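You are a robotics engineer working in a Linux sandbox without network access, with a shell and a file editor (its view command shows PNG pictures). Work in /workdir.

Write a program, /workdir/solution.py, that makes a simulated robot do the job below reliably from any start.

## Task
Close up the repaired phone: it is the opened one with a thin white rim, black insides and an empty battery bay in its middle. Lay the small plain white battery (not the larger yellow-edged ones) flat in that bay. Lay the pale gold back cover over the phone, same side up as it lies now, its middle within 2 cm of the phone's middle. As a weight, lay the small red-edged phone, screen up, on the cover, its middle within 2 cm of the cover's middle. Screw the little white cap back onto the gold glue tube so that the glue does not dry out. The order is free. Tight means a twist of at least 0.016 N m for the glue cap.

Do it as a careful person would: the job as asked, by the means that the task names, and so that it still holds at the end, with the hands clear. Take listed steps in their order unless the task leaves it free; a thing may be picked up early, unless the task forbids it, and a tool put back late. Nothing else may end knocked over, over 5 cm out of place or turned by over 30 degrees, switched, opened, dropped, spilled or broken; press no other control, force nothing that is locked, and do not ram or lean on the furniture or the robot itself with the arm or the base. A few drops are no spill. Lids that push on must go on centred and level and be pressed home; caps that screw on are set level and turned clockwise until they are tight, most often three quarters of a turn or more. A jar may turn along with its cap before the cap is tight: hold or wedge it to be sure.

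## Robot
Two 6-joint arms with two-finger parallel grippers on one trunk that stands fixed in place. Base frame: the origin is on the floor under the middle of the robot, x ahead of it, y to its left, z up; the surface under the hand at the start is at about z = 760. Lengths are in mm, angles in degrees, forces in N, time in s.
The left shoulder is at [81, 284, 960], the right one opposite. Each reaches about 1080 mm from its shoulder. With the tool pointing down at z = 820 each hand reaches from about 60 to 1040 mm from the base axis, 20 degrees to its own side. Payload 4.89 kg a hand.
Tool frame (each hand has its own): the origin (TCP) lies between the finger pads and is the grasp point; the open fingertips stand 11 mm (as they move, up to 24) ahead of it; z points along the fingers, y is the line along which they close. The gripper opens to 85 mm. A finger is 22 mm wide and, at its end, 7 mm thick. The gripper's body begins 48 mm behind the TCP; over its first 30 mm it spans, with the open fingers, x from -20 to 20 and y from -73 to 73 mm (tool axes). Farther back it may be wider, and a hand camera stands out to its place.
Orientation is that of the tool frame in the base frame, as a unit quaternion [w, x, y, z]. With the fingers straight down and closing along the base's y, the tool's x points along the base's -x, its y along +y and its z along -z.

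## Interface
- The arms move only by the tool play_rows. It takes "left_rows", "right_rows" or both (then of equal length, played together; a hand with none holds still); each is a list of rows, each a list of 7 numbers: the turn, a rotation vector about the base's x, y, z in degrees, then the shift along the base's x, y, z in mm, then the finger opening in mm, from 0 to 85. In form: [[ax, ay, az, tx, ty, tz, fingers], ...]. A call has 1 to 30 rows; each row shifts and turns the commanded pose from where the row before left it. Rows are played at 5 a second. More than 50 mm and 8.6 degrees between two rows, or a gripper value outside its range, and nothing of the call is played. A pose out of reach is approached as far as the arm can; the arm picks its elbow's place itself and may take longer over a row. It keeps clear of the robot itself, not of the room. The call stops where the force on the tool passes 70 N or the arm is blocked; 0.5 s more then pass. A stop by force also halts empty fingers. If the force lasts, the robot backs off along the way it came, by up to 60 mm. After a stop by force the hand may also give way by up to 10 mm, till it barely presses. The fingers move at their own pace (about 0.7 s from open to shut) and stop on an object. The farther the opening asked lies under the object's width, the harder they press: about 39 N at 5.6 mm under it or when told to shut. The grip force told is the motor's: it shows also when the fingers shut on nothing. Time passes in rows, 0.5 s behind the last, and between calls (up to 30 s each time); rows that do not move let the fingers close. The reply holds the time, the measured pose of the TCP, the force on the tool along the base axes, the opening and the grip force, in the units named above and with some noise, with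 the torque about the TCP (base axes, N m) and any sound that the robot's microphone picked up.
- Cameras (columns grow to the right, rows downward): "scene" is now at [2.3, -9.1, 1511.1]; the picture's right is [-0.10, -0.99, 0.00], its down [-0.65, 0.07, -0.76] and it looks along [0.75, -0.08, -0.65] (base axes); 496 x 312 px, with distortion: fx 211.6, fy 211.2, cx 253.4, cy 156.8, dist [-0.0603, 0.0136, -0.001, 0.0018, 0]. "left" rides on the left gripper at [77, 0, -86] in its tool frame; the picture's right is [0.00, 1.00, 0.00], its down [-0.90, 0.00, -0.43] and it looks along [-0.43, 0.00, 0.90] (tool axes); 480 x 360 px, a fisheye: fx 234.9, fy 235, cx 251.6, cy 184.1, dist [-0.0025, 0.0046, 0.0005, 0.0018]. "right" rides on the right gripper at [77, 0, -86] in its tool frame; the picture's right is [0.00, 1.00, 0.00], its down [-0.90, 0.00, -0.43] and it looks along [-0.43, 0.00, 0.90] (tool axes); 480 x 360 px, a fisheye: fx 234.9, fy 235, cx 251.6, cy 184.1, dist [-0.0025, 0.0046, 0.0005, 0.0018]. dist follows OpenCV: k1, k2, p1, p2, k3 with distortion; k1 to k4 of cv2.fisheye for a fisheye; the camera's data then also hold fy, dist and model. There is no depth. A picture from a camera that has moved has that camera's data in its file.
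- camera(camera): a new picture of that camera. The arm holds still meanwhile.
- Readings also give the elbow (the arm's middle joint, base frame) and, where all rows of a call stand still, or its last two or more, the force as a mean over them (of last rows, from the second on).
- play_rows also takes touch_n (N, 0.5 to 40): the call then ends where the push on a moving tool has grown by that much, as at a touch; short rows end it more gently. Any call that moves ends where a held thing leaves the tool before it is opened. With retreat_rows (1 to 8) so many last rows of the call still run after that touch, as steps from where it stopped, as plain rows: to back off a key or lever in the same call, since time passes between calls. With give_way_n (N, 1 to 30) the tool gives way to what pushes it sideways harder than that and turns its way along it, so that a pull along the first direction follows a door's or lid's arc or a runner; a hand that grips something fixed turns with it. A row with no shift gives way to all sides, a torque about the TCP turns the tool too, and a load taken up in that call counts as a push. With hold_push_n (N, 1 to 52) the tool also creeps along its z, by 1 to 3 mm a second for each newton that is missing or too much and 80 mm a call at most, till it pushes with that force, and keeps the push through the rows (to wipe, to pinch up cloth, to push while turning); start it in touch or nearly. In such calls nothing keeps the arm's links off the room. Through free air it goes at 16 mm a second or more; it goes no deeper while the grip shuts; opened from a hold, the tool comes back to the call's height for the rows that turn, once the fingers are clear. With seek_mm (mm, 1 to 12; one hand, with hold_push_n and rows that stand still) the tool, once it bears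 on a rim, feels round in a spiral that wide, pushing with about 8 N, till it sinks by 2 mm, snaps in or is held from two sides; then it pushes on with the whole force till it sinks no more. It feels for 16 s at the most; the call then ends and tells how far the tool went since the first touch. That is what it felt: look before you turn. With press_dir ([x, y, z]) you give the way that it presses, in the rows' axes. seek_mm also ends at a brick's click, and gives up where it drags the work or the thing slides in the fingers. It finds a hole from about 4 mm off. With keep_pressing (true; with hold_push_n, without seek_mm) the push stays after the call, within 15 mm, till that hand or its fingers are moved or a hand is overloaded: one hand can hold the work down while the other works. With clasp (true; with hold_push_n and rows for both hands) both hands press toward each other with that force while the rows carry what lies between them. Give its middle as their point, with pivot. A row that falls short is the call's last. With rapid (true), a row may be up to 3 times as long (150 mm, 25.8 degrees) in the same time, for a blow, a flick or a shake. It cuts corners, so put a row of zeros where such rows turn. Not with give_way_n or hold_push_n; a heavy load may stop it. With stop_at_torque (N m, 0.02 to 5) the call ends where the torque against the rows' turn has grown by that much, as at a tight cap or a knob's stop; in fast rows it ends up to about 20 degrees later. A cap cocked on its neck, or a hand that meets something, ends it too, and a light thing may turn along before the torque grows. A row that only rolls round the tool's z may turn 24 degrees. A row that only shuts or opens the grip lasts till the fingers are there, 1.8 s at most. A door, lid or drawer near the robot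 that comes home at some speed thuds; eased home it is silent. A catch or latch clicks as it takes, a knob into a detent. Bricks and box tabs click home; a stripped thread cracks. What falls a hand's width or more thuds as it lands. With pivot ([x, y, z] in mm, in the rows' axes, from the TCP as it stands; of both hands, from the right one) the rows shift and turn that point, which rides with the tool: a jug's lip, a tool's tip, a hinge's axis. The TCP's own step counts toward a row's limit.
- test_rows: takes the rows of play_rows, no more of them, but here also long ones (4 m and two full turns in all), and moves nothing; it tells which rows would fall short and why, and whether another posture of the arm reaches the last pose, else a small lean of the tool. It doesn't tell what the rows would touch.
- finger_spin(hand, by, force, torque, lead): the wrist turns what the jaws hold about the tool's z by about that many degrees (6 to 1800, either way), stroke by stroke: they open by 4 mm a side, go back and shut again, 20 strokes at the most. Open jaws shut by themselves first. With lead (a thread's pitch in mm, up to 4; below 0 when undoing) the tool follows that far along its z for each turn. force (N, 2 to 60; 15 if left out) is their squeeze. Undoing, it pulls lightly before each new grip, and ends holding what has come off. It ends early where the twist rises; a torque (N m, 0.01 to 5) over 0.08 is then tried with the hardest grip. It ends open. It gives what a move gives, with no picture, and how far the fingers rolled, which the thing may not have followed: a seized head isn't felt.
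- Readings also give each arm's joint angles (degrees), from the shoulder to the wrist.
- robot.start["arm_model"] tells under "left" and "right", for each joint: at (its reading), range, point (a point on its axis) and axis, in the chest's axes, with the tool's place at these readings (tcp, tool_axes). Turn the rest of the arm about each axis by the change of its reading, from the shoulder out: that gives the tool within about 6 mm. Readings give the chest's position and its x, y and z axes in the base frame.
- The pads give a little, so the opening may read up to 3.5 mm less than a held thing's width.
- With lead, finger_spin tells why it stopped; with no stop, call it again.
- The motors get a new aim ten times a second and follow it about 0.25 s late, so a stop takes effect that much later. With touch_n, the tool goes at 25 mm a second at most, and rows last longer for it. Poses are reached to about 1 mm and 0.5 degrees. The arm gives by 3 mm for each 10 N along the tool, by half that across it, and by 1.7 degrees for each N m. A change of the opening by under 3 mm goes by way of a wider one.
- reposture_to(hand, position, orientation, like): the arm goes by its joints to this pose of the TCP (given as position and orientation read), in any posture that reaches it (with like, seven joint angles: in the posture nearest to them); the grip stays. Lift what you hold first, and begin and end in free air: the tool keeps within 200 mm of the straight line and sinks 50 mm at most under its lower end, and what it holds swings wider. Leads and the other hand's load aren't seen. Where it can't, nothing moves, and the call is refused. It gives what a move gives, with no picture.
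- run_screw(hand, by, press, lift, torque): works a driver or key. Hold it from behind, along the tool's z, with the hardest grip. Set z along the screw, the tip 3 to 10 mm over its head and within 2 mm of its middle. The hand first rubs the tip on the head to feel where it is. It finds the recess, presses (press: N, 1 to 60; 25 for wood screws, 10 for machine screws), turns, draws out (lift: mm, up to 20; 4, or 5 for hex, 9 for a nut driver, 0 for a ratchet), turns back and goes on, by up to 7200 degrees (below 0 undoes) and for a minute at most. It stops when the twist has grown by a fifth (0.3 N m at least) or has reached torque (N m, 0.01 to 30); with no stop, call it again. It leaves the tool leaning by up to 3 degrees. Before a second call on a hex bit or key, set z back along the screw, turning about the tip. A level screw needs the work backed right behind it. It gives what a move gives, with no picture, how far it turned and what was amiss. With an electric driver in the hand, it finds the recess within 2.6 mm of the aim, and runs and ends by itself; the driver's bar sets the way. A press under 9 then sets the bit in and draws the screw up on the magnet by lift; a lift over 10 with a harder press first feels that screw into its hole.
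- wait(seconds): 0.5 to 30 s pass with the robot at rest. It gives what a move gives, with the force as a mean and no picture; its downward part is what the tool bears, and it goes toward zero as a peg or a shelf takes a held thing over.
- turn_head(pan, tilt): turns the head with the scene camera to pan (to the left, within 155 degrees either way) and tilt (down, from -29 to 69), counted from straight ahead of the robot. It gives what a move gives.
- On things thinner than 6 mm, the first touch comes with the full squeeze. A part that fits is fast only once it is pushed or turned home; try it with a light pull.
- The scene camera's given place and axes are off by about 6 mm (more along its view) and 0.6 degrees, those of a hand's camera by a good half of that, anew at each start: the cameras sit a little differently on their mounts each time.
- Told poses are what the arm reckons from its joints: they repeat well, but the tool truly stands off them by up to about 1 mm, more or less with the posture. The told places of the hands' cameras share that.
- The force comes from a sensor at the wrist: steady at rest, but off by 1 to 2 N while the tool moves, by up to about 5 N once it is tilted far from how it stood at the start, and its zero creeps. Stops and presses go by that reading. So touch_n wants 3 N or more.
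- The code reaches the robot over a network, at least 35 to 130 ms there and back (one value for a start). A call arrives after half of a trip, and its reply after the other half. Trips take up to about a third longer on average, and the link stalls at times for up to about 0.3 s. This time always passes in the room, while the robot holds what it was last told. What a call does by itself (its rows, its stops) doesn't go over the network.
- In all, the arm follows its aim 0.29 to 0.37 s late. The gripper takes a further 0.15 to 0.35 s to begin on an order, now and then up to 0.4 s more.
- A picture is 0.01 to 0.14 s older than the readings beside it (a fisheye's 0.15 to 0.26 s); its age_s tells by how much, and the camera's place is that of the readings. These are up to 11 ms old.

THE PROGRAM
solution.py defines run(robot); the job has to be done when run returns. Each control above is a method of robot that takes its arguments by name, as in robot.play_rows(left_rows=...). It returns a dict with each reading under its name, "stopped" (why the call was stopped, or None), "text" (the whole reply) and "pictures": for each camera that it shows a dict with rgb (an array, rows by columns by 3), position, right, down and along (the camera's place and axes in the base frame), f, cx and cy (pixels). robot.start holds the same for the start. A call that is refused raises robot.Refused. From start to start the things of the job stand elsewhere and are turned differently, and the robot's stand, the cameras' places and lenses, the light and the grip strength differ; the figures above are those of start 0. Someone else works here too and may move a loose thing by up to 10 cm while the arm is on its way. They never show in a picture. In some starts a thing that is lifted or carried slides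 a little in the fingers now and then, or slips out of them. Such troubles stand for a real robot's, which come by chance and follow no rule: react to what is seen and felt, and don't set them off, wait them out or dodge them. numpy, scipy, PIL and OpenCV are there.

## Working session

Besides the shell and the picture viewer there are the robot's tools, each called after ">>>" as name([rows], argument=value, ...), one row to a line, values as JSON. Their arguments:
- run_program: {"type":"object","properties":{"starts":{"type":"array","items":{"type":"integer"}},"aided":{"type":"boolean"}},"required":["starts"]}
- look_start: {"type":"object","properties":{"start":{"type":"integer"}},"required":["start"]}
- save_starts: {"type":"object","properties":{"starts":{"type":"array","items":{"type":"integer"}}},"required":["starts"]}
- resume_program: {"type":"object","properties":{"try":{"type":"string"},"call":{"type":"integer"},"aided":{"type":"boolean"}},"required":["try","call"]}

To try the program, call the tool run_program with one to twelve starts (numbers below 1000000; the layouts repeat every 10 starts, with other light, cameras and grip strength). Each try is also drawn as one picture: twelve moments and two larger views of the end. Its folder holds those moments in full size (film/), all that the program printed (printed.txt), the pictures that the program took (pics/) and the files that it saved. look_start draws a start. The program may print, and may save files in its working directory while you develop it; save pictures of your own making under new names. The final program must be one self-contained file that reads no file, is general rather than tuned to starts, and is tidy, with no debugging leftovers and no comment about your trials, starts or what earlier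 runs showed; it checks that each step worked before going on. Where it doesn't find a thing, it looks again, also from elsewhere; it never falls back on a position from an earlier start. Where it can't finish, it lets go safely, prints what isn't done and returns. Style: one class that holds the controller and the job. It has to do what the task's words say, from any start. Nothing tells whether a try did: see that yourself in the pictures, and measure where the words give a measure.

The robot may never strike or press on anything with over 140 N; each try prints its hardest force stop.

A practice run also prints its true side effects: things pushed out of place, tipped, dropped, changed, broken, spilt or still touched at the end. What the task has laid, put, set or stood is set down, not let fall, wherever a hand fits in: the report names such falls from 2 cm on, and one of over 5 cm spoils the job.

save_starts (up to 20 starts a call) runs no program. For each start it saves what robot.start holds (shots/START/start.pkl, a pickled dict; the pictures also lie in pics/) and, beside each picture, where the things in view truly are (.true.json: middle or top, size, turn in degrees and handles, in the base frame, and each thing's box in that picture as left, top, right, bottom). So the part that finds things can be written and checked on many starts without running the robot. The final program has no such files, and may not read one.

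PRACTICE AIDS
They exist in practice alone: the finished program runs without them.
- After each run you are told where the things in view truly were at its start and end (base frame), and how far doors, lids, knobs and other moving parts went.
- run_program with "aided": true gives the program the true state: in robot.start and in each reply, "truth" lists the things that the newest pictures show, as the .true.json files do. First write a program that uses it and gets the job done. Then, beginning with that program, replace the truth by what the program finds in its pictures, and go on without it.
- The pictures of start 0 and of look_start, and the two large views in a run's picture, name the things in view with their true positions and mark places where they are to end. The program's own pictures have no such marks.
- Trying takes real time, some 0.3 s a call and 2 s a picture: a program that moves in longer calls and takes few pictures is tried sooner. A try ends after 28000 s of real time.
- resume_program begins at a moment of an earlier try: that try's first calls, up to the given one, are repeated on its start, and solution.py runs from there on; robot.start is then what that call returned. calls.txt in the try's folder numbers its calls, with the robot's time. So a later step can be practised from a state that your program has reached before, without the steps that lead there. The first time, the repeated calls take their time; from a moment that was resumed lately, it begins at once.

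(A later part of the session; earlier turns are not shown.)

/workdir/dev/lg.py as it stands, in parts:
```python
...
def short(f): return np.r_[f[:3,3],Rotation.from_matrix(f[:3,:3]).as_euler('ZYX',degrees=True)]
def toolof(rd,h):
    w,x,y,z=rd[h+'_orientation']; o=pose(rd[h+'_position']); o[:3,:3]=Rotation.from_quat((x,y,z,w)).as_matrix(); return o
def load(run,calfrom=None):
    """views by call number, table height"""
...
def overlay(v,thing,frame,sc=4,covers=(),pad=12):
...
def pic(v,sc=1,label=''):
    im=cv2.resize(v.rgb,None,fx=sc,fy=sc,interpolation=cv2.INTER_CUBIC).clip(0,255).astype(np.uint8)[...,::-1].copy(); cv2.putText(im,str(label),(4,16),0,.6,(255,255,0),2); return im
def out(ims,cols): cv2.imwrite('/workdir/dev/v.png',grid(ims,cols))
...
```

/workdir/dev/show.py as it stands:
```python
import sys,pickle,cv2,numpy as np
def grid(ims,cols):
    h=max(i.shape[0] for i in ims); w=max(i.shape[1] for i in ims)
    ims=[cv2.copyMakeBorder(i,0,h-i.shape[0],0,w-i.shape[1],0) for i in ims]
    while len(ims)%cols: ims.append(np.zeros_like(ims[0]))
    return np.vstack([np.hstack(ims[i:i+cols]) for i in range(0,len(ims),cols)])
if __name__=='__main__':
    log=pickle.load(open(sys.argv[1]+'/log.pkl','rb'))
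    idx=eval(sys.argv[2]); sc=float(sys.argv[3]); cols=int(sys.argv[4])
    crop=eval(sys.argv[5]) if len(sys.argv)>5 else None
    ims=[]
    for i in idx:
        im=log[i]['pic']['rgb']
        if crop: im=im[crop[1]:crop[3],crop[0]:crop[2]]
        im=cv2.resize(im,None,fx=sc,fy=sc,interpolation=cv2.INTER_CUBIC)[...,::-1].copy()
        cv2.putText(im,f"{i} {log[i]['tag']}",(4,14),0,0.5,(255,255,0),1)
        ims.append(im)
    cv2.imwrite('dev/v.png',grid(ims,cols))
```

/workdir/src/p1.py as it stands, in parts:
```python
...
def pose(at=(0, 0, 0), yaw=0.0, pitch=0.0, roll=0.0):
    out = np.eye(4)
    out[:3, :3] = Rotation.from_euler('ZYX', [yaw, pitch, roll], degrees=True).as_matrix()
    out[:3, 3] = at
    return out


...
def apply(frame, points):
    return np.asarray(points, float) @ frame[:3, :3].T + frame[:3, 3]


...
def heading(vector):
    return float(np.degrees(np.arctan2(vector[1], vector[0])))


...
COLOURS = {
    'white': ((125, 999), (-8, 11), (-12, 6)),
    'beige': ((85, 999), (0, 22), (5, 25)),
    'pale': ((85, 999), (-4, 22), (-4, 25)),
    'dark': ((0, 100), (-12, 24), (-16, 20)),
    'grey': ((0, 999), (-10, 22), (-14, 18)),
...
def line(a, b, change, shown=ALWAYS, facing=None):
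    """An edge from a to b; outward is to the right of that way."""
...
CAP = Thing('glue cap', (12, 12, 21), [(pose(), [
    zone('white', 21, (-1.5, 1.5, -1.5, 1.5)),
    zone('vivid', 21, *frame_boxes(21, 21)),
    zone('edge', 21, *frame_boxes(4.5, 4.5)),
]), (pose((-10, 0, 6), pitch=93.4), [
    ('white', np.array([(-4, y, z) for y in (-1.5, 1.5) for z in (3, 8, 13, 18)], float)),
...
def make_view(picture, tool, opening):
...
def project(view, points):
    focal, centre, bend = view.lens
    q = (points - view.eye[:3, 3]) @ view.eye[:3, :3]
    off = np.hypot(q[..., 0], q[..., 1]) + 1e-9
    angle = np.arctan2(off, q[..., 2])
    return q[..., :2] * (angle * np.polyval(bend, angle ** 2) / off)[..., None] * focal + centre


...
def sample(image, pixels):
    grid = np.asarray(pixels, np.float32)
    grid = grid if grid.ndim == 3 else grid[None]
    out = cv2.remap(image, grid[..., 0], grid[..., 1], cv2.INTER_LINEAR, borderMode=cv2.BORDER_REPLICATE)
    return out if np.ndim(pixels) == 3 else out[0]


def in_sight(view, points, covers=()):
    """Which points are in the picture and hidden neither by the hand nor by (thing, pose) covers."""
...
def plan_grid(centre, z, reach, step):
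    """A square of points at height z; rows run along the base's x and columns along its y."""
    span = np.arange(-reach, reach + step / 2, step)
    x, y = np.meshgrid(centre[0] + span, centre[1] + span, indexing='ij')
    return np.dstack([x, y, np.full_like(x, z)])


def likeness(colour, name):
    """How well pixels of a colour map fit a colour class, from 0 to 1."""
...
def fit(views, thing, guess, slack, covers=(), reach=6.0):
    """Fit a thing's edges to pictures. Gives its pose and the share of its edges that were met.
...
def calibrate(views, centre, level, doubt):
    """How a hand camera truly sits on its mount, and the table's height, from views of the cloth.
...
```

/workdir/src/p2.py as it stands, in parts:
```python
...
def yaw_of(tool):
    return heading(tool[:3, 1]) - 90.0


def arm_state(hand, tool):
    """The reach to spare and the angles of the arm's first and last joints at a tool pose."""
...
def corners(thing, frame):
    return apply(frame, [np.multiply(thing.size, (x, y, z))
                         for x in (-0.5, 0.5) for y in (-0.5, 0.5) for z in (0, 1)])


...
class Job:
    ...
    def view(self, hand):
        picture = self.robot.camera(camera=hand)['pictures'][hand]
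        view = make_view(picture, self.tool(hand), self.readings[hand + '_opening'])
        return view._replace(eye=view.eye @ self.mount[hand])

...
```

View /workdir/runs/014_start9/film.png

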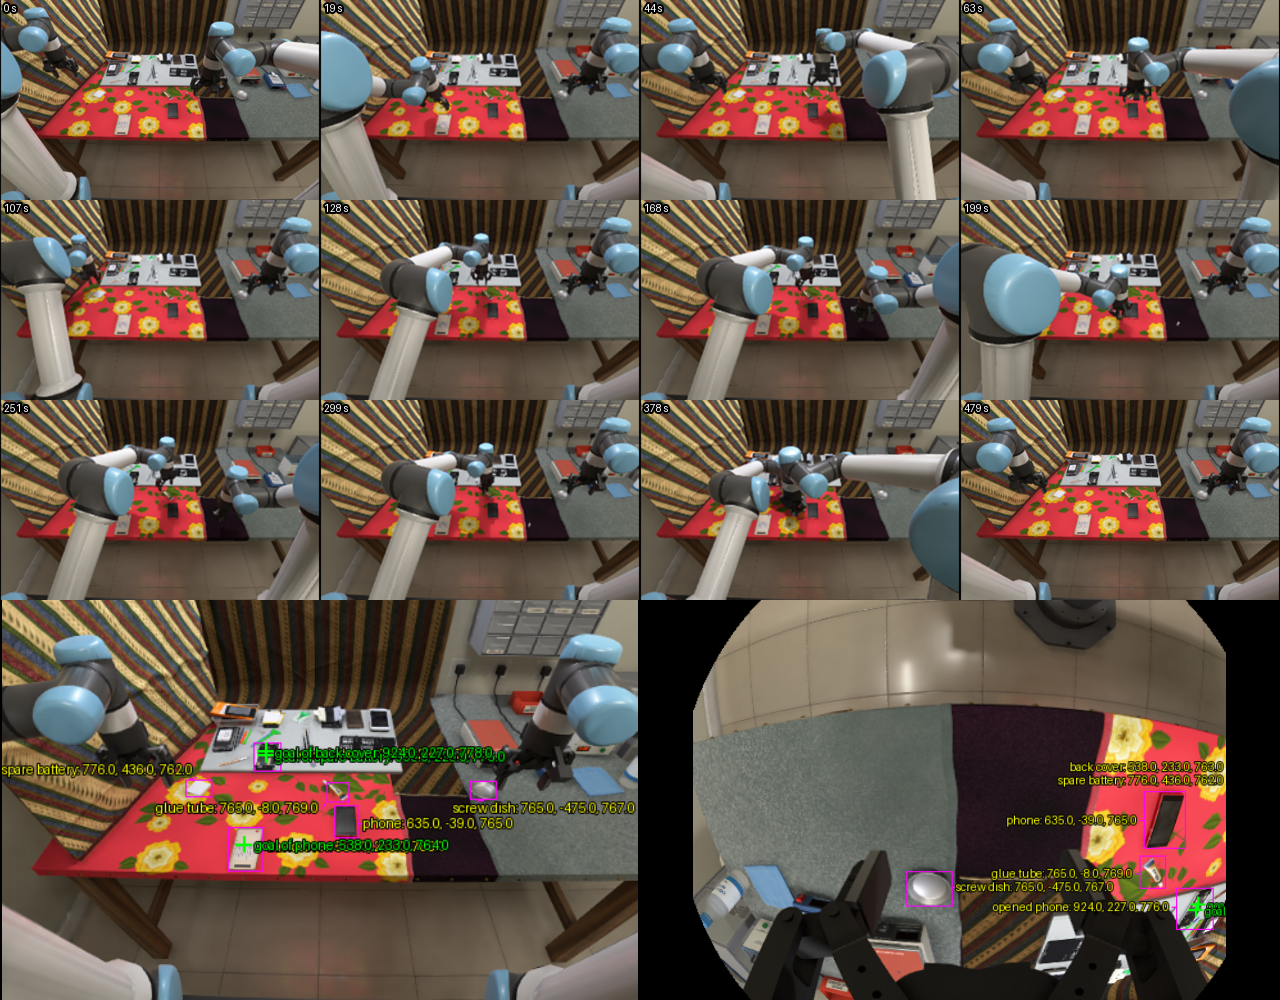

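```bash
cd /workdir && cat > dev/t6.py <<'EOF'
import sys; sys.path[:0]=['/workdir/dev']
from lg import *
for run in ('014_start2','014_start9'):
    log=pickle.load(open(f'/workdir/runs/{run}/log.pkl','rb'))
    for i,(n,kw,rep) in enumerate(log):
        if isinstance(rep,dict) and rep.get('stopped') and 'blocked' in rep['stopped']:
            t=toolof(rep,'left')
            print(run,i,short(t),'yaw',round(yaw_of(t)),'elbow',rep['left_elbow'],'j',rep['left_joint angles'],'F',rep['left_force'], np.array(arm_state('left',t)))
log=pickle.load(open(f'/workdir/runs/014_start9/log.pkl','rb'))
import pprint; pprint.pprint(log[0][2]['arm_model']['left'])
print(log[45][2]['text'])
print(log[89][2]['text'])
EOF
python3 dev/t6.py; cat runs/014_start9/printed.txt; cat runs/014_start9/calls.txt | sed -n 44,58p | cut -c1-200
```

```text
014_start2 16 [876.7 317.8 930.8 179.5   0.1 179.9] yaw 0 elbow [384.9, 425.9, 1233.8] j [-2.2, 49.8, 0.0, 49.3, 99.2, 90.1, -2.6] F [0.3, -0.5, 0.2] [74.3  2.2 -2.7]
014_start9 45 [ 815.4  457.7  831.7  179.8   -0.2 -179.8] yaw 0 elbow [354.9, 481.0, 1260.1] j [-13.1, 45.1, 0.0, 73.3, 118.1, 89.9, -13.3] F [-0.1, 0.6, -0.3] [161.6  13.1 -13.3]
014_start9 46 [ 816.6  457.9  831.9  179.7   -0.2 -179.9] yaw 0 elbow [356.2, 482.0, 1259.0] j [-13.1, 45.3, 0.0, 73.0, 118.0, 90.0, -13.5] F [0.5, 1.1, -0.9] [160.4  13.1 -13.4]
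014_start9 47 [ 815.   446.7  830.4  179.5   -0.3 -180. ] yaw 0 elbow [355.0, 476.9, 1261.2] j [-12.2, 45.0, 0.0, 73.6, 118.2, 90.1, -12.7] F [0.1, 0.5, -0.2] [162.2  12.2 -12.7]
014_start9 48 [ 817.6  458.3  832.4  179.9    0.  -180. ] yaw 0 elbow [355.0, 481.0, 1260.0] j [-13.1, 45.1, 0.0, 73.2, 118.3, 90.0, -13.2] F [-0.2, 0.2, -0.3] [160.3  13.1 -13.2]
014_start9 50 [ 817.4  458.3  831.9  179.7   -0.1 -180. ] yaw 0 elbow [356.1, 481.9, 1259.1] j [-13.1, 45.3, 0.0, 72.9, 118.1, 90.0, -13.5] F [1.1, 0.9, -0.6] [160.1  13.1 -13.4]
014_start9 52 [815.7 447.1 830.1 179.5  -0.2 179.8] yaw 0 elbow [355.0, 476.9, 1259.9] j [-12.2, 45.0, 0.0, 73.6, 118.5, 90.2, -12.6] F [-0.5, 0.8, -0.4] [162.1  12.2 -12.6]
014_start9 53 [ 817.9  458.2  833.1 -180.    -0.2  179.9] yaw 0 elbow [355.9, 481.0, 1259.0] j [-13.0, 45.2, 0.0, 72.8, 117.8, 90.1, -13.0] F [-0.1, 0.2, -0.1] [158.9  13.  -13. ]
014_start9 56 [ 817.8  445.7  833.1  179.5    0.3 -179.9] yaw 0 elbow [354.9, 476.0, 1261.1] j [-12.2, 44.9, 0.0, 73.5, 118.7, 89.8, -12.7] F [-0.1, 0.7, -0.4] [162.1  12.2 -12.6]
{'at': [-19.71, 10.79, 0.0, 96.1, 106.88, 89.96, -19.7],
 'axis': [[0.0, 0.0, -1.0],
          [-0.3372, 0.9414, 0.0],
          [0.0, 0.0, 0.0],
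          [-0.3372, 0.9414, 0.0],
          [0.3372, -0.9414, 0.0],
          [0.9414, 0.3372, -0.0002],
          [-0.0001, 0.0007, 1.0]],
 'point': [[60.0, 420.0, 0.0],
           [106.5, 290.1, 0.0],
           [106.5, 290.1, 0.0],
           [137.3, 440.2, 417.5],
           [490.4, 566.7, 303.6],
           [533.2, 447.2, 303.6],
           [627.4, 480.8, 203.6]],
 'range': [[-170.0, 170.0],
           [-95.0, 112.0],
           [0.0, 0.0],
           [2.0, 164.0],
           [-66.0, 273.0],
           [-170.0, 170.0],
           [-175.0, 175.0]],
 'slides': [False, False, False, False, False, False, False],
 'tcp': [627.4, 480.7, 61.5],
 'tool_axes': [[-1.0, -0.0002, -0.0001],
               [-0.0002, 1.0, -0.0007],
               [0.0001, -0.0007, -1.0]]}
t: 107.3
left_position: [815.4, 457.7, 831.7]
left_orientation: [-0.002, 0.002, 1.0, -0.002]
left_force: [-0.1, 0.6, -0.3]
left_mean force: [1.77, 3.41, 0.05]
left_torque: [-0.07, 0.01, 0.01]
left_opening: 40.3
left_gripper_force: 0.1
left_joint angles: [-13.1, 45.1, 0.0, 73.3, 118.1, 89.9, -13.3]
left_elbow: [354.9, 481.0, 1260.1]
right_position: [520.5, -400.7, 1020.4]
right_orientation: [0.001, -0.001, 1.0, 0.001]
right_force: [-0.8, 0.2, 0.2]
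right_mean force: [-0.51, 0.84, 0.53]
right_torque: [-0.04, -0.1, 0.01]
right_opening: 85.1
right_gripper_force: 0.0
right_joint angles: [-14.5, -4.3, 0.0, 112.3, 108.1, 89.9, -14.6]
right_elbow: [31.0, -404.9, 1383.9]
left joints allow a turn about the tool's z of: [160.0, -180.0]
the left forearm leant on something, up to 35 N
chest position: [-0.4, -0.2, 959.9]
chest axes: [[1.0, 0.0001, 0.0003], [-0.0001, 1.0, 0.0003], [-0.0003, -0.0003, 1.0]]
head pan, tilt: [0.8, 46.4]
stops so far: 1
stopped in row 14 (left hand): the arm was blocked (forearm on something outside); the commanded pose is now the measured one
t: 191.2
left_position: [560.1, 29.4, 860.2]
left_orientation: [-0.689, -0.153, 0.692, -0.154]
left_force: [-1.2, -2.2, 0.9]
left_torque: [0.03, -0.14, -0.13]
left_opening: 22.4
left_gripper_force: 19.0
left_joint angles: [11.9, 69.7, 0.0, 42.2, 22.2, 53.0, 0.1]
left_elbow: [449.1, 331.1, 1107.9]
right_position: [539.0, -279.8, 866.2]
right_orientation: [0.001, -0.498, 0.867, 0.002]
right_force: [0.5, 0.4, 0.5]
right_torque: [-0.05, 0.07, -0.02]
right_opening: 6.3
right_gripper_force: 0.1
right_joint angles: [0.7, 12.6, 0.0, 120.1, 132.7, 89.8, -59.2]
right_elbow: [152.9, -412.1, 1375.0]
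right joints allow a turn about the tool's z of: [230.0, -110.0]
chest position: [0.1, 0.0, 960.0]
chest axes: [[1.0, -0.0001, -0.0002], [0.0001, 1.0, 0.0001], [0.0002, -0.0001, 1.0]]
head pan, tilt: [0.8, 46.4]
hardest press of base, trunk or arm so far: 97 N
stops so far: 8
stopped in row 10 (right hand): the held thing left the tool; the commanded pose is now the measured one
The left hand was stopped: stopped in row 14 (left hand): the arm was blocked (forearm on something outside); the commanded pose is now the measured one; trying again.
The left hand was stopped: stopped in row 4 (left hand): the arm was blocked (forearm on something outside); the commanded pose is now the measured one; trying again.
The left hand was stopped: stopped in row 4 (left hand): the arm was blocked (forearm on something outside); the commanded pose is now the measured one; trying again.
The left hand was stopped: stopped in row 4 (left hand): the arm was blocked (forearm on something outside); the commanded pose is now the measured one; trying again.
The left hand was stopped: stopped in row 3 (left hand): the arm was blocked (forearm on something outside); the commanded pose is now the measured one; trying again.
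The left hand was stopped: stopped in row 2 (left hand): the arm was blocked (forearm on something outside); the commanded pose is now the measured one; trying again.
The left hand was stopped: stopped in row 4 (left hand): the arm was blocked (forearm on something outside); the commanded pose is now the measured one; trying again.
The left hand was stopped: stopped in row 2 (left hand): the arm was blocked (forearm on something outside); the commanded pose is now the measured one; trying again.
The glue cap slipped out of the fingers; trying again.
The glue cap slipped out of the fingers; trying again.
Not done: the battery in its bay, the cover on the phone, the red phone on the cover.
calls 204 t 479.3 cpu 31
44 102.7 s play_rows
45 107.3 s play_rows
46 108.8 s play_rows
47 111.0 s play_rows
48 112.4 s play_rows
49 114.0 s play_rows
50 115.1 s play_rows
51 116.7 s play_rows
52 118.5 s play_rows
53 119.9 s play_rows
54 121.5 s play_rows
55 122.9 s play_rows
56 124.7 s play_rows
57 128.3 s play_rows
58 128.5 s camera
```

View /workdir/runs/014_start9/film/04_107s.png

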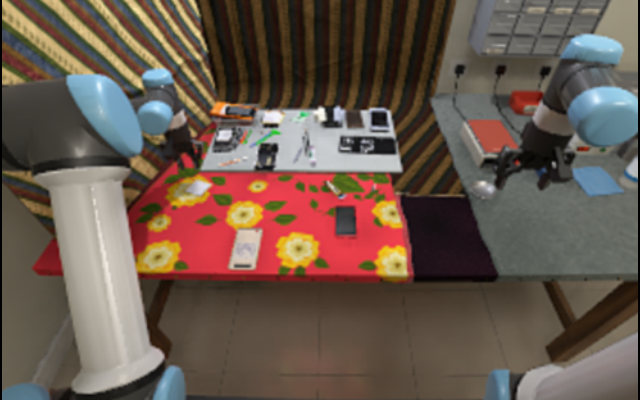

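```bash
cd /workdir && cat > dev/t7.py <<'EOF'
import sys; sys.path[:0]=['/workdir/dev']
from lg import *
def scene_plan(p,z=760,x0=350,x1=1350,y0=-600,y1=900,st=2):
    R=np.array([p['right'],p['down'],p['along']]); 
    X,Y=np.meshgrid(np.arange(x1,x0,-st),np.arange(y1,y0,-st),indexing='ij')
    P=np.dstack([X,Y,np.full_like(X,z)]).astype(float)
    q=(P-p['position'])@R.T
    K=np.array([[p['f'],0,p['cx']],[0,p['fy'],p['cy']],[0,0,1]])
    uv,_=cv2.projectPoints(q.reshape(-1,3),np.zeros(3),np.zeros(3),K,np.array(p['dist'],float))
    uv=uv.reshape(X.shape+(2,)).astype(np.float32)
    im=cv2.remap(np.asarray(p['rgb']),uv[...,0],uv[...,1],cv2.INTER_CUBIC)[...,::-1].copy()
    for x in range(400,x1,100): cv2.line(im,(0,(x1-x)//st),(20,(x1-x)//st),(255,255,0),1); cv2.putText(im,str(x),(22,(x1-x)//st+4),0,.4,(255,255,0),1)
    for y in range(-500,y1,100): cv2.line(im,((y1-y)//st,0),((y1-y)//st,im.shape[0]),(255,255,0) if y in(500,600,700) else (90,90,90),1); cv2.putText(im,str(y),((y1-y)//st-10,im.shape[0]-5),0,.4,(255,255,0),1)
    return im
ims=[]
for s in (9,2,3,0):
    st=pickle.load(open(f'/workdir/shots/{s}/start.pkl','rb'))
    print(s,st['left_position'],st['right_position'],st['head pan, tilt'])
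    ims.append(scene_plan(st['pictures']['scene']))
out(ims,2)
for s in range(20):
    st=pickle.load(open(f'/workdir/shots/{s}/start.pkl','rb'))
    print(s,st['left_position'],st['left_orientation'],st['right_position'],st['head pan, tilt'])
EOF
python3 dev/t7.py
```

```text
9 [627.3, 480.5, 1021.4] [533.0, -173.9, 997.3] [0.8, 46.4]
2 [683.2, 345.5, 1002.2] [609.2, -234.5, 988.9] [13.8, 46.4]
3 [672.6, 266.9, 966.8] [688.5, -311.2, 973.8] [-2.0, 45.1]
0 [688.9, 382.1, 1014.0] [637.1, -206.3, 1027.9] [-5.9, 40.9]
0 [688.9, 382.1, 1014.0] [0.0, -0.001, 1.0, 0.0] [637.1, -206.3, 1027.9] [-5.9, 40.9]
1 [487.8, 276.0, 971.5] [0.0, 0.0, 1.0, 0.0] [621.0, -203.6, 1058.0] [-9.9, 45.7]
2 [683.2, 345.5, 1002.2] [0.0, -0.001, 1.0, 0.0] [609.2, -234.5, 988.9] [13.8, 46.4]
3 [672.6, 266.9, 966.8] [0.0, 0.0, 1.0, 0.0] [688.5, -311.2, 973.8] [-2.0, 45.1]
4 [570.3, 230.7, 1001.7] [0.0, 0.0, 1.0, 0.0] [681.3, -259.3, 974.5] [9.6, 46.1]
5 [593.4, 313.6, 1064.6] [0.001, 0.0, 1.0, 0.0] [533.5, -171.3, 987.2] [16.8, 39.8]
6 [536.9, 338.6, 1036.2] [0.0, 0.0, 1.0, 0.0] [720.4, -261.9, 978.2] [20.3, 46.0]
7 [638.4, 378.6, 1014.2] [0.0, 0.0, 1.0, 0.0] [519.7, -209.8, 1013.3] [3.0, 42.3]
8 [575.7, 256.6, 1058.7] [0.001, -0.001, 1.0, -0.001] [585.8, -216.2, 988.2] [2.9, 47.5]
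9 [627.3, 480.5, 1021.4] [0.0, 0.0, 1.0, 0.0] [533.0, -173.9, 997.3] [0.8, 46.4]
10 [564.1, 304.1, 979.4] [-0.001, 0.001, 1.0, 0.0] [595.5, -124.7, 1050.3] [15.1, 49.4]
11 [478.1, 292.6, 972.4] [0.0, 0.0, 1.0, 0.0] [620.0, -263.2, 975.0] [20.4, 50.4]
12 [572.5, 297.1, 983.1] [0.0, -0.001, 1.0, 0.0] [569.7, -168.7, 1056.3] [-11.1, 43.2]
13 [651.2, 263.7, 993.6] [0.0, 0.0, 1.0, 0.0] [510.3, -231.0, 1004.0] [1.4, 45.6]
14 [558.2, 270.3, 1066.7] [0.0, 0.001, 1.0, 0.0] [665.3, -288.7, 1045.0] [-0.1, 44.4]
15 [557.9, 321.8, 1064.0] [0.0, 0.0, 1.0, 0.0] [648.3, -122.4, 1030.5] [13.5, 41.9]
16 [702.5, 298.3, 1011.6] [0.0, 0.0, 1.0, 0.0] [627.8, -223.7, 1026.8] [-8.4, 51.9]
17 [692.6, 303.6, 1024.7] [0.001, 0.001, 1.0, 0.001] [690.3, -231.5, 1005.6] [2.8, 38.9]
18 [692.3, 254.3, 1012.8] [-0.001, 0.0, 1.0, 0.0] [680.6, -287.8, 992.8] [2.4, 43.0]
19 [544.4, 354.9, 1059.8] [0.0, 0.0, 1.0, 0.001] [673.3, -163.0, 1015.7] [15.4, 54.1]
```

View /workdir/dev/v.png

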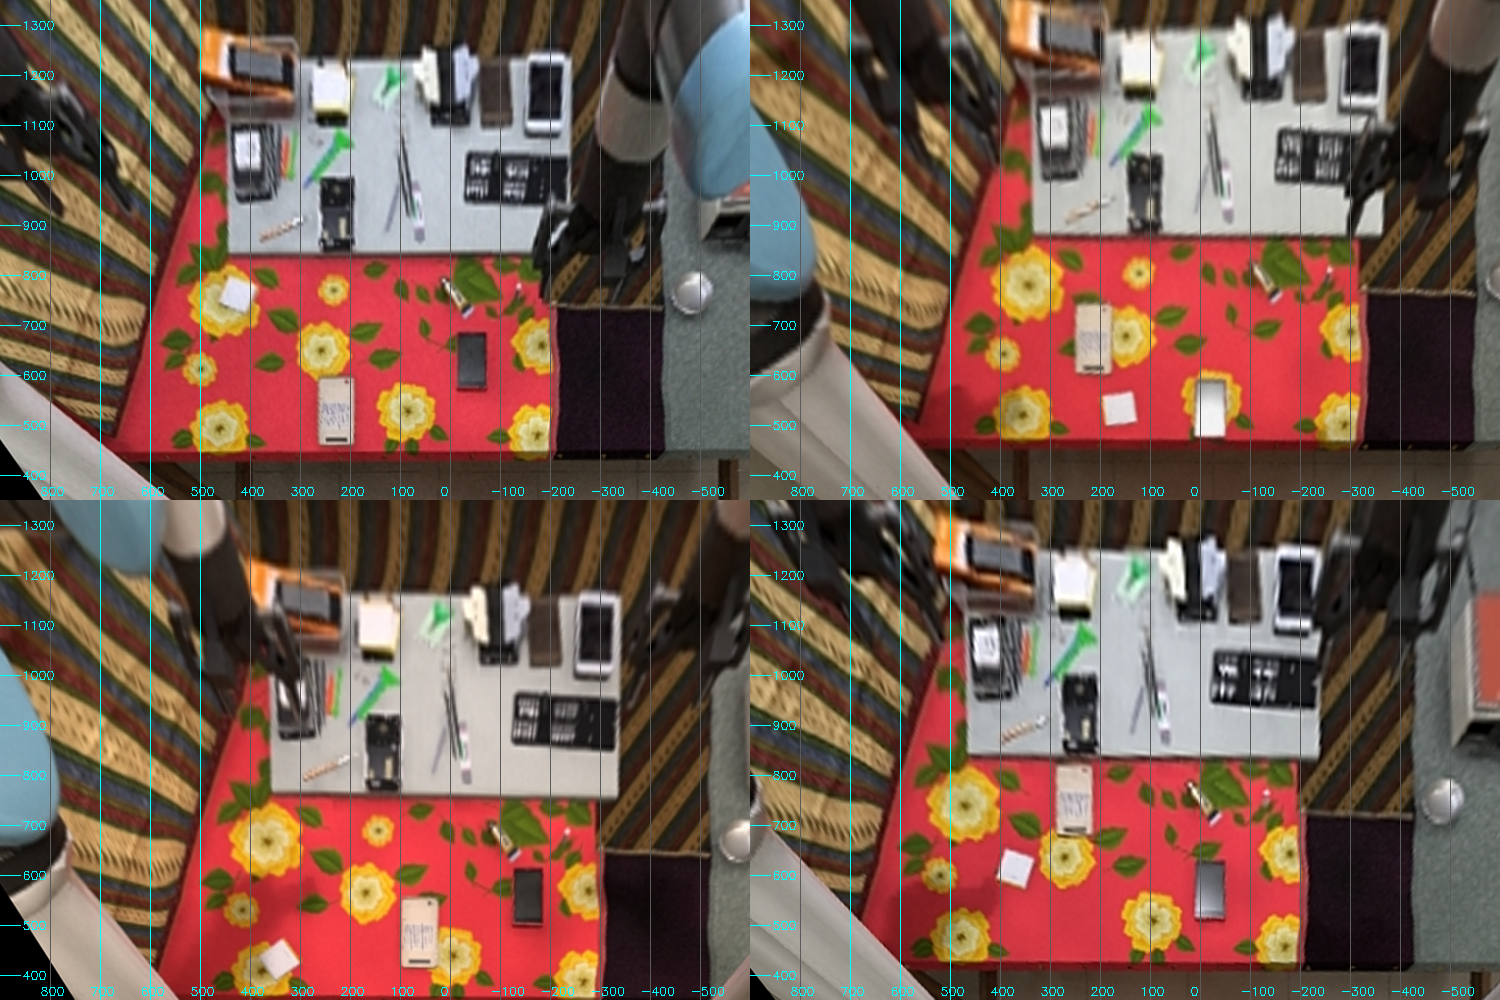

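```bash
cd /workdir
cat > dev/t8.py <<'EOF'
import sys; sys.path[:0]=['/workdir/dev']
from lg import *
COLOURS['red']=((30,999),(85,999),(-45,15))
def cloth_outline(views, level):
    grid = plan_grid((700, 200), level, 600, 4.0)
    red = np.any([in_sight(view, grid) & (likeness(sample(view.colour, project(view, grid)), 'red') > 0.5) for view in views], axis=0)
    red = cv2.morphologyEx(red.astype(np.uint8), cv2.MORPH_OPEN, np.ones((3, 3)))
    outline = max(cv2.findContours(red, cv2.RETR_EXTERNAL, cv2.CHAIN_APPROX_SIMPLE)[0], key=cv2.contourArea)
    return grid[outline[:, 0, 1], outline[:, 0, 0], :2].astype(np.float32),red,grid
ims=[]
for run in ('014_start0','014_start2','014_start9'):
    log=pickle.load(open(f'/workdir/runs/{run}/log.pkl','rb')); rd={}; V=[]
    for i,(name,kw,rep) in enumerate(log):
        if name=='camera': h=kw['camera']; V.append(make_view(rep['pictures'][h],toolof(rd,h),rd[h+'_opening']))
        elif isinstance(rep,dict): rd.update(rep)
    V=V[:5]; m,z,n=calibrate(V,(620,220),760,10); V=[v._replace(eye=v.eye@m) for v in V]
    o,red,grid=cloth_outline(V,z)
    hull=cv2.approxPolyDP(cv2.convexHull(o),8,True)[:,0]; print(run,hull.tolist())
    v=V[1]; 
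    best=None
    ims.append(cv2.resize(red[::-1,::-1]*255,None,fx=1.6,fy=1.6)[...,None].repeat(3,2)[:480,:480])
    for k in (0,3): 
        im=np.zeros((480,480,3),np.uint8); im[:360]=pic(V[k]); ims.append(im)
out(ims,3)
EOF
python3 dev/t8.py
```

```text
014_start0 [[540.0, -164.0], [672.0, -128.0], [800.0, -4.0], [804.0, 432.0], [668.0, 608.0], [512.0, 600.0], [444.0, 572.0], [408.0, 384.0], [416.0, -92.0]]
014_start2 [[668.0, -208.0], [852.0, 24.0], [856.0, 348.0], [792.0, 464.0], [640.0, 560.0], [464.0, 600.0], [464.0, -144.0]]
014_start9 [[464.0, -108.0], [564.0, -160.0], [616.0, -164.0], [728.0, -112.0], [852.0, -8.0], [856.0, 384.0], [844.0, 436.0], [712.0, 532.0], [620.0, 580.0], [484.0, 580.0], [460.0, 376.0]]
```

View /workdir/dev/v.png

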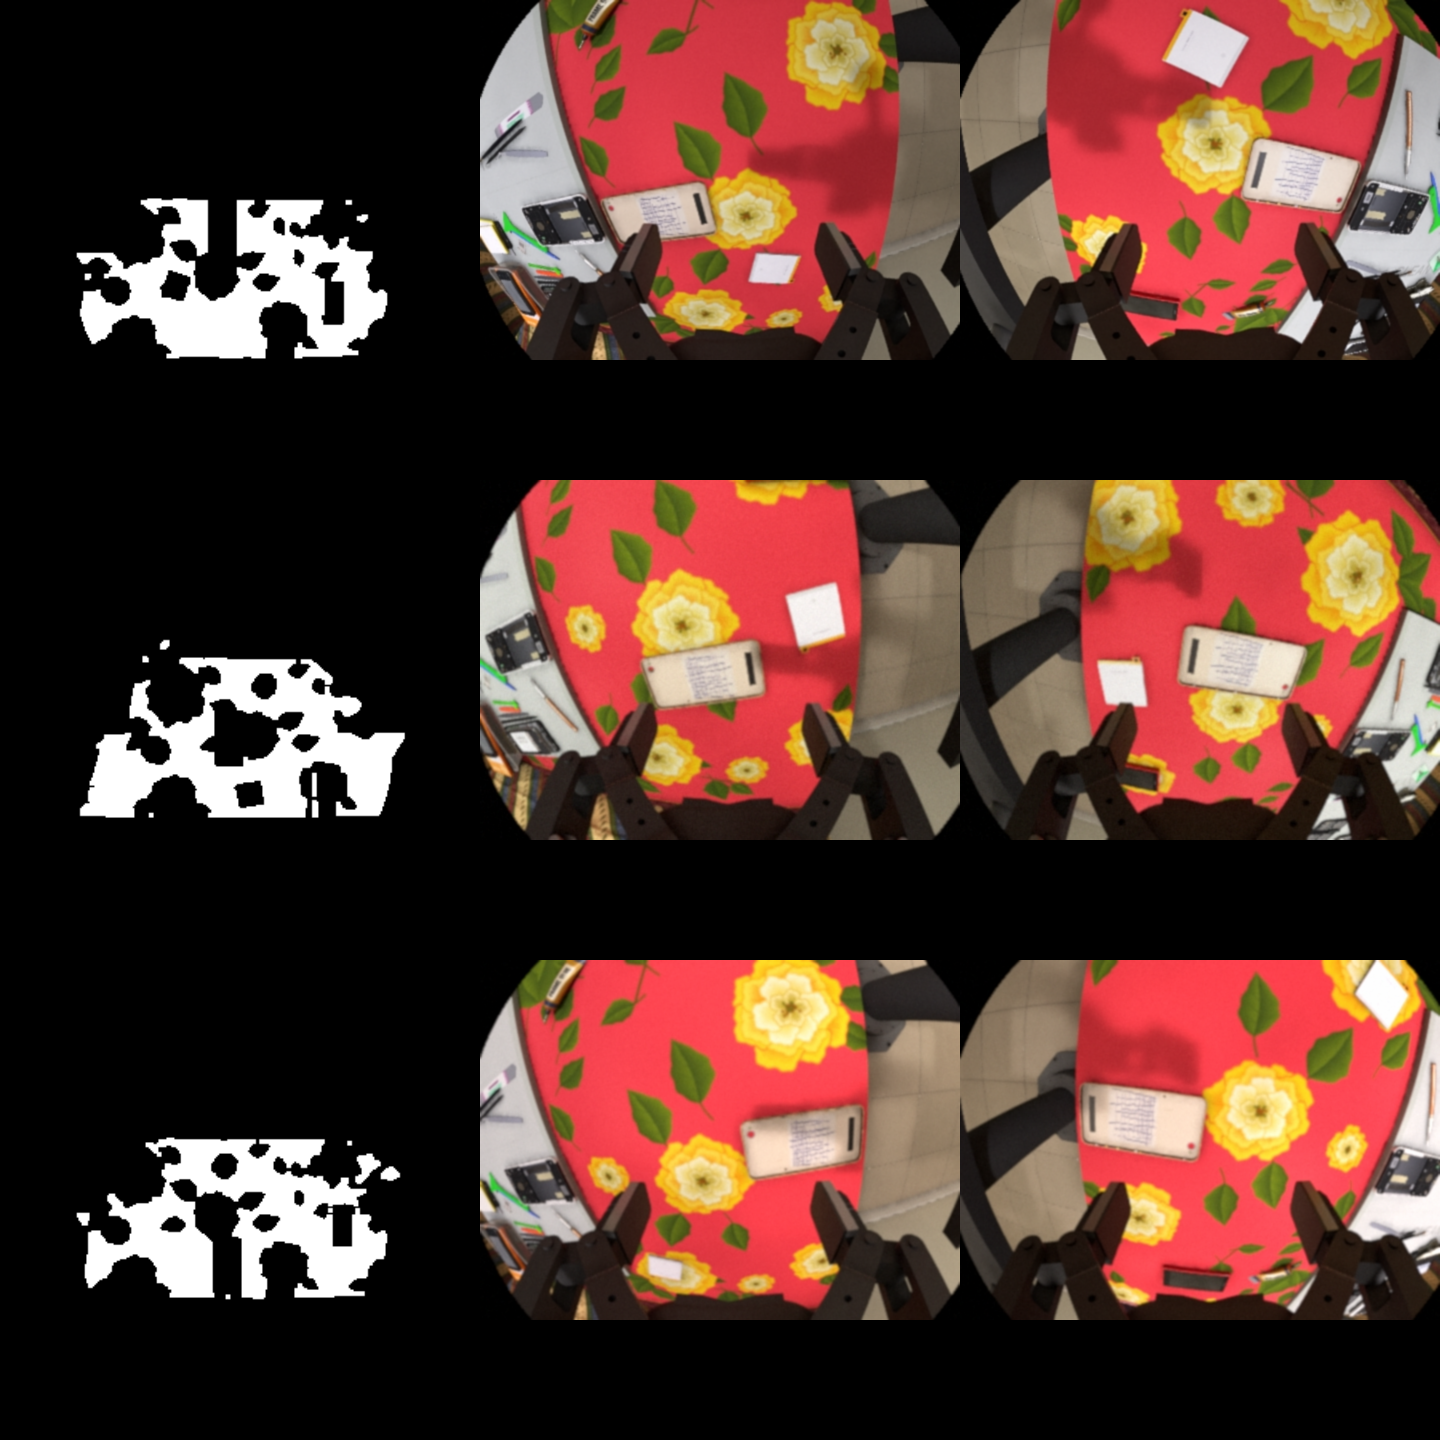

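```bash
cd /workdir && cat > dev/t8.py <<'EOF'
import sys; sys.path[:0]=['/workdir/dev']
from lg import *
import json
COLOURS['red']=((30,999),(85,999),(-45,15))
def cloth_border(view, centre, bearing):
    """The red cloth's straight border toward a bearing from a spot on it: a pose whose x points off it."""
    grid = apply(pose(centre, bearing), plan_grid((250, 0), 0, 300, 2.0))
    seen = in_sight(view, grid)
    red = seen & (likeness(sample(view.colour, project(view, grid)), 'red') > 0.5)
    red = cv2.morphologyEx(red.astype(np.uint8), cv2.MORPH_OPEN, np.ones((5, 5)))
    last, columns = len(red) - 1 - red[::-1].argmax(axis=0), np.arange(len(red))
    ends = grid[last, columns][red.any(axis=0) & seen[np.minimum(last + 8, len(red) - 1), columns]]
    def support(border):
        return np.sum(np.exp(-((ends - border[:3, 3]) @ border[:3, 0] / 4) ** 2))
    borders = [pose(end, bearing + turn) for end in ends[::5] for turn in range(-35, 36)]
    best=max(borders, key=support)
    return best,support(best),len(ends)
ims=[]
SH={0:(-50,0),1:(-50,-100),2:(0,-100),3:(-100,-100),4:(-100,-100),5:(-50,0),6:(-50,-100),7:(-50,-50),8:(-100,-100),9:(0,0)}
for s in range(20):
    st=pickle.load(open(f'/workdir/shots/{s}/start.pkl','rb'))
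    v=make_view(st['pictures']['left'],toolof(st,'left'),85)
    dx,dy=SH[s%10]
    b,n,m=cloth_border(v,(620,220,760),90); b2,n2,m2=cloth_border(v,(620,220,760),180)
    print(s,st['left_position'],'wall',round(heading(b[:3,0])),round(n),m,'dist',round(float((np.array([690+dx,607+dy,760])-b[:3,3])@b[:3,0]),1),'| near',round(heading(b2[:3,0])),round(n2),m2,round(b2[0,3]-dx))
    if s in(0,3,4,9): ims.append(pic(v,1,s))
out(ims,2)
EOF
python3 dev/t8.py
```

```text
0 [688.9, 382.1, 1014.0] wall 76 103 186 dist -23.7 | near -175 35 91 558
1 [487.8, 276.0, 971.5] wall 74 100 201 dist -12.4 | near 180 176 298 460
2 [683.2, 345.5, 1002.2] wall 72 109 217 dist -10.5 | near -174 39 122 604
3 [672.6, 266.9, 966.8] wall 76 63 158 dist -22.8 | near -161 26 38 666
4 [570.3, 230.7, 1001.7] wall 76 95 149 dist -28.2 | near 179 57 163 598
5 [593.4, 313.6, 1064.6] wall 75 120 186 dist -24.0 | near -179 158 284 456
6 [536.9, 338.6, 1036.2] wall 75 147 246 dist -17.7 | near 180 159 289 460
7 [638.4, 378.6, 1014.2] wall 77 91 229 dist -16.0 | near -163 43 132 708
8 [575.7, 256.6, 1058.7] wall 74 122 235 dist -16.8 | near -176 50 194 556
9 [627.3, 480.5, 1021.4] wall 75 150 234 dist -19.7 | near -179 76 207 454
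10 [564.1, 304.1, 979.4] wall 74 77 160 dist -12.1 | near 180 134 224 462
11 [478.1, 292.6, 972.4] wall 75 76 170 dist -22.1 | near 180 169 297 460
12 [572.5, 297.1, 983.1] wall 74 108 208 dist -15.7 | near 180 157 289 460
13 [651.2, 263.7, 993.6] wall 76 77 164 dist -26.6 | near -162 26 62 666
14 [558.2, 270.3, 1066.7] wall 74 134 259 dist -13.1 | near 180 68 227 458
15 [557.9, 321.8, 1064.0] wall 75 109 190 dist -21.1 | near 180 180 301 466
16 [702.5, 298.3, 1011.6] wall 76 68 198 dist -23.7 | near -179 38 71 600
17 [692.6, 303.6, 1024.7] wall 76 86 188 dist -26.3 | near -162 40 105 564
18 [692.3, 254.3, 1012.8] wall 75 104 189 dist -19.8 | near 171 30 83 598
19 [544.4, 354.9, 1059.8] wall 75 96 197 dist -26.9 | near 180 155 280 464
```

View /workdir/dev/v.png

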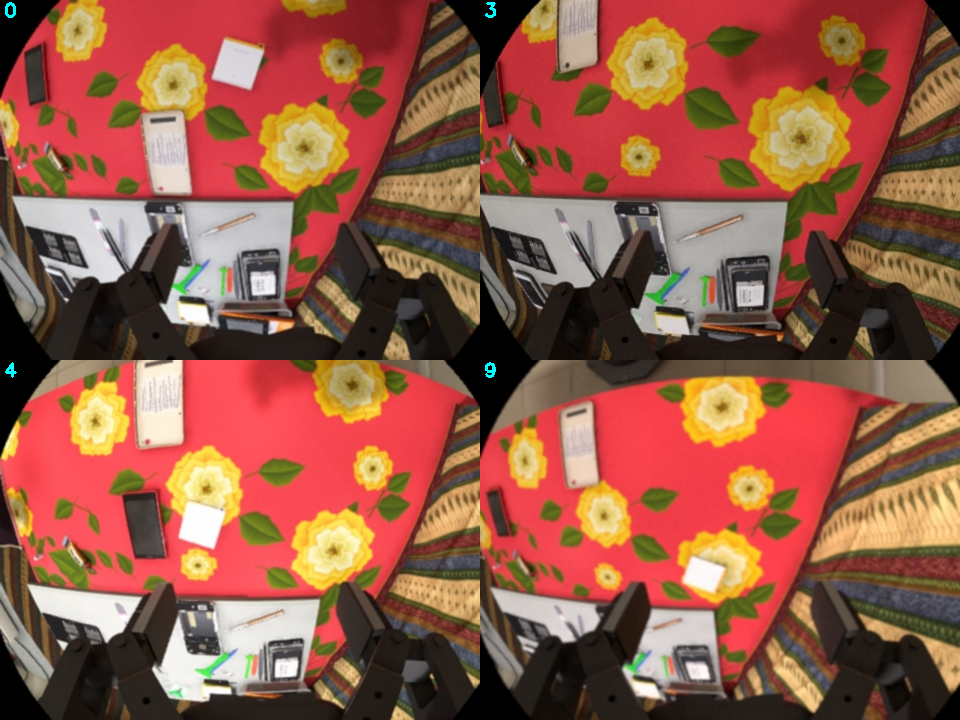

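```bash
cd /workdir && cat >> dev/t8.py <<'EOF'
print()
for s in (1,4,5,6,9,12,15,19):
    st=pickle.load(open(f'/workdir/shots/{s}/start.pkl','rb'))
    v=make_view(st['pictures']['left'],toolof(st,'left'),85); dx,dy=SH[s%10]
    P=apply(pose((690+dx,607+dy,760),75),[[(d,y,0) for y in range(-20,120,5)] for d in range(-30,41,5)])
    c=np.median(sample(v.colour,project(v,P)),axis=1)
    print(s,' '.join(f'{a:.0f}/{b:.0f}' for a,b,_ in c))
EOF
python3 dev/t8.py | tail -8
```

```text
1 95/134 93/135 91/135 90/135 87/134 83/129 73/102 41/101 40/91 47/67 58/35 69/32 84/32 88/33 83/34
4 125/122 125/125 127/125 127/127 128/127 126/129 124/130 120/130 115/122 91/94 57/100 58/88 69/64 86/33 101/31
5 95/133 96/134 96/134 97/134 96/135 94/134 91/134 88/129 76/105 43/106 40/94 44/77 66/36 76/32 87/33
6 133/105 135/104 135/106 135/110 132/114 130/116 127/116 118/102 81/92 62/90 72/65 95/30 121/27 126/28 135/27
9 124/135 125/134 127/135 127/135 124/135 122/134 119/135 115/125 87/96 56/97 64/73 99/35 115/32 126/33 123/34
12 119/133 118/133 116/133 113/134 111/133 107/132 102/127 88/100 51/99 51/86 61/59 74/33 97/30 98/31 101/33
15 124/126 123/126 124/128 127/127 124/129 120/129 118/129 116/119 91/96 53/101 57/87 73/55 97/29 100/27 113/29
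19 111/121 112/127 112/127 111/128 111/128 111/128 108/128 104/128 101/124 92/95 52/97 48/86 52/69 68/32 79/24
```

```bash
cd /workdir && cat > dev/t9.py <<'EOF'
import sys; sys.path[:0]=['/workdir/dev']
from lg import *
V,z,log=load('014_start0')
print([i for i in V if 125<i<165])
for run,rng in (('014_start9',range(74,90)),('014_start9',range(162,188)),('014_start0',range(160,188))):
    lg=pickle.load(open(f'/workdir/runs/{run}/log.pkl','rb'))
    print([(lg[i][2]['right_opening'],lg[i][2]['right_gripper_force']) for i in rng if 'right_opening' in lg[i][2]])
ks=[i for i in V if 128<i<162]
ims=[]
for i in ks:
    f=pose((719.5,-129.2,759.5))
    if in_sight(V[i],corners(CAP,f)).all():
        fr,met=fit([V[i]],CAP,f,(4,4,.5,.5,.5,3))
        zs=[(n,round(float(likeness(sample(V[i].colour,project(V[i],apply(fr,p))),n).mean()),2)) for n,p in CAP.lies[0][1] if n!='edge']
        print(i,short(fr),round(met,2),zs, sample(V[i].colour,project(V[i],apply(fr,[(0,0,21)]))))
        im=overlay(V[i],CAP,fr,6,pad=16); cv2.putText(im,str(i),(4,16),0,.6,(255,255,0),2); ims.append(im)
out(ims,4)
EOF
python3 dev/t9.py
```

```text
[127, 129, 132, 134, 141, 145, 147, 150, 152, 159]
[(36.0, 0.0), (36.0, 0.1), (10.6, 12.2), (10.6, 12.8), (10.6, 12.7), (10.6, 12.0), (10.6, 12.1), (10.6, 12.2), (10.6, 12.7), (10.6, 11.8), (10.6, 12.3), (10.6, 12.0), (6.3, 0.1)]
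[(10.6, 11.2), (10.6, 11.1), (10.6, 10.9), (10.6, 11.3), (10.6, 10.9), (10.6, 11.5), (10.6, 11.6), (10.6, 10.7), (10.6, 11.3), (10.6, 11.6), (10.6, 10.7), (10.6, 11.2), (10.6, 10.7), (10.6, 11.0), (10.6, 11.5), (10.6, 11.0), (9.9, 10.6), (9.9, 10.1), (16.8, 0.1), (16.5, 0.1)]
[(36.0, 0.1), (36.0, 0.0), (10.3, 23.4), (10.3, 23.3), (10.3, 23.5), (10.3, 23.2), (10.3, 23.1), (10.3, 23.1), (10.3, 23.1), (10.3, 22.8), (10.3, 22.6), (10.3, 23.2), (10.3, 22.8), (10.3, 22.5), (10.3, 22.3), (10.3, 23.4), (10.3, 23.0), (10.3, 22.6), (10.3, 22.9), (10.3, 22.9), (10.3, 22.9), (10.3, 22.9), (16.8, 0.2)]
129 [ 719.9 -128.6  759.5   -0.    -0.     0. ] 0.95 [('white', 1.0), ('vivid', 1.0)] [[254.7   0.   -0. ]]
132 [ 720.4 -130.1  759.5   -0.1    0.     0. ] 0.85 [('white', 1.0), ('vivid', 1.0)] [[194.2   1.7   0.2]]
134 [ 720.5 -128.5  759.5   -0.     0.1   -0. ] 0.86 [('white', 1.0), ('vivid', 1.0)] [[208.8   2.3  -0.8]]
141 [ 721.1 -129.3  759.5   -0.     0.1    0. ] 0.51 [('white', 0.14), ('vivid', 0.97)] [[78.5  3.1  3.7]]
145 [ 720.2 -128.4  759.5   -0.    -0.     0. ] 1.0 [('white', 1.0), ('vivid', 1.0)] [[243.6   2.6  -0.7]]
147 [ 720.2 -128.2  759.5   -0.    -0.     0. ] 0.82 [('white', 1.0), ('vivid', 1.0)] [[248.7   0.8  -0.9]]
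150 [ 720.3 -130.3  759.5   -0.1    0.1    0. ] 0.85 [('white', 1.0), ('vivid', 1.0)] [[171.8   2.2   0.2]]
152 [ 720.4 -128.4  759.5    0.     0.1   -0. ] 0.83 [('white', 1.0), ('vivid', 1.0)] [[177.7   1.7  -0.5]]
159 [ 721.3 -129.3  759.5    0.     0.1    0. ] 0.7 [('white', 1.0), ('vivid', 0.95)] [[186.    0.5  -2.7]]
```

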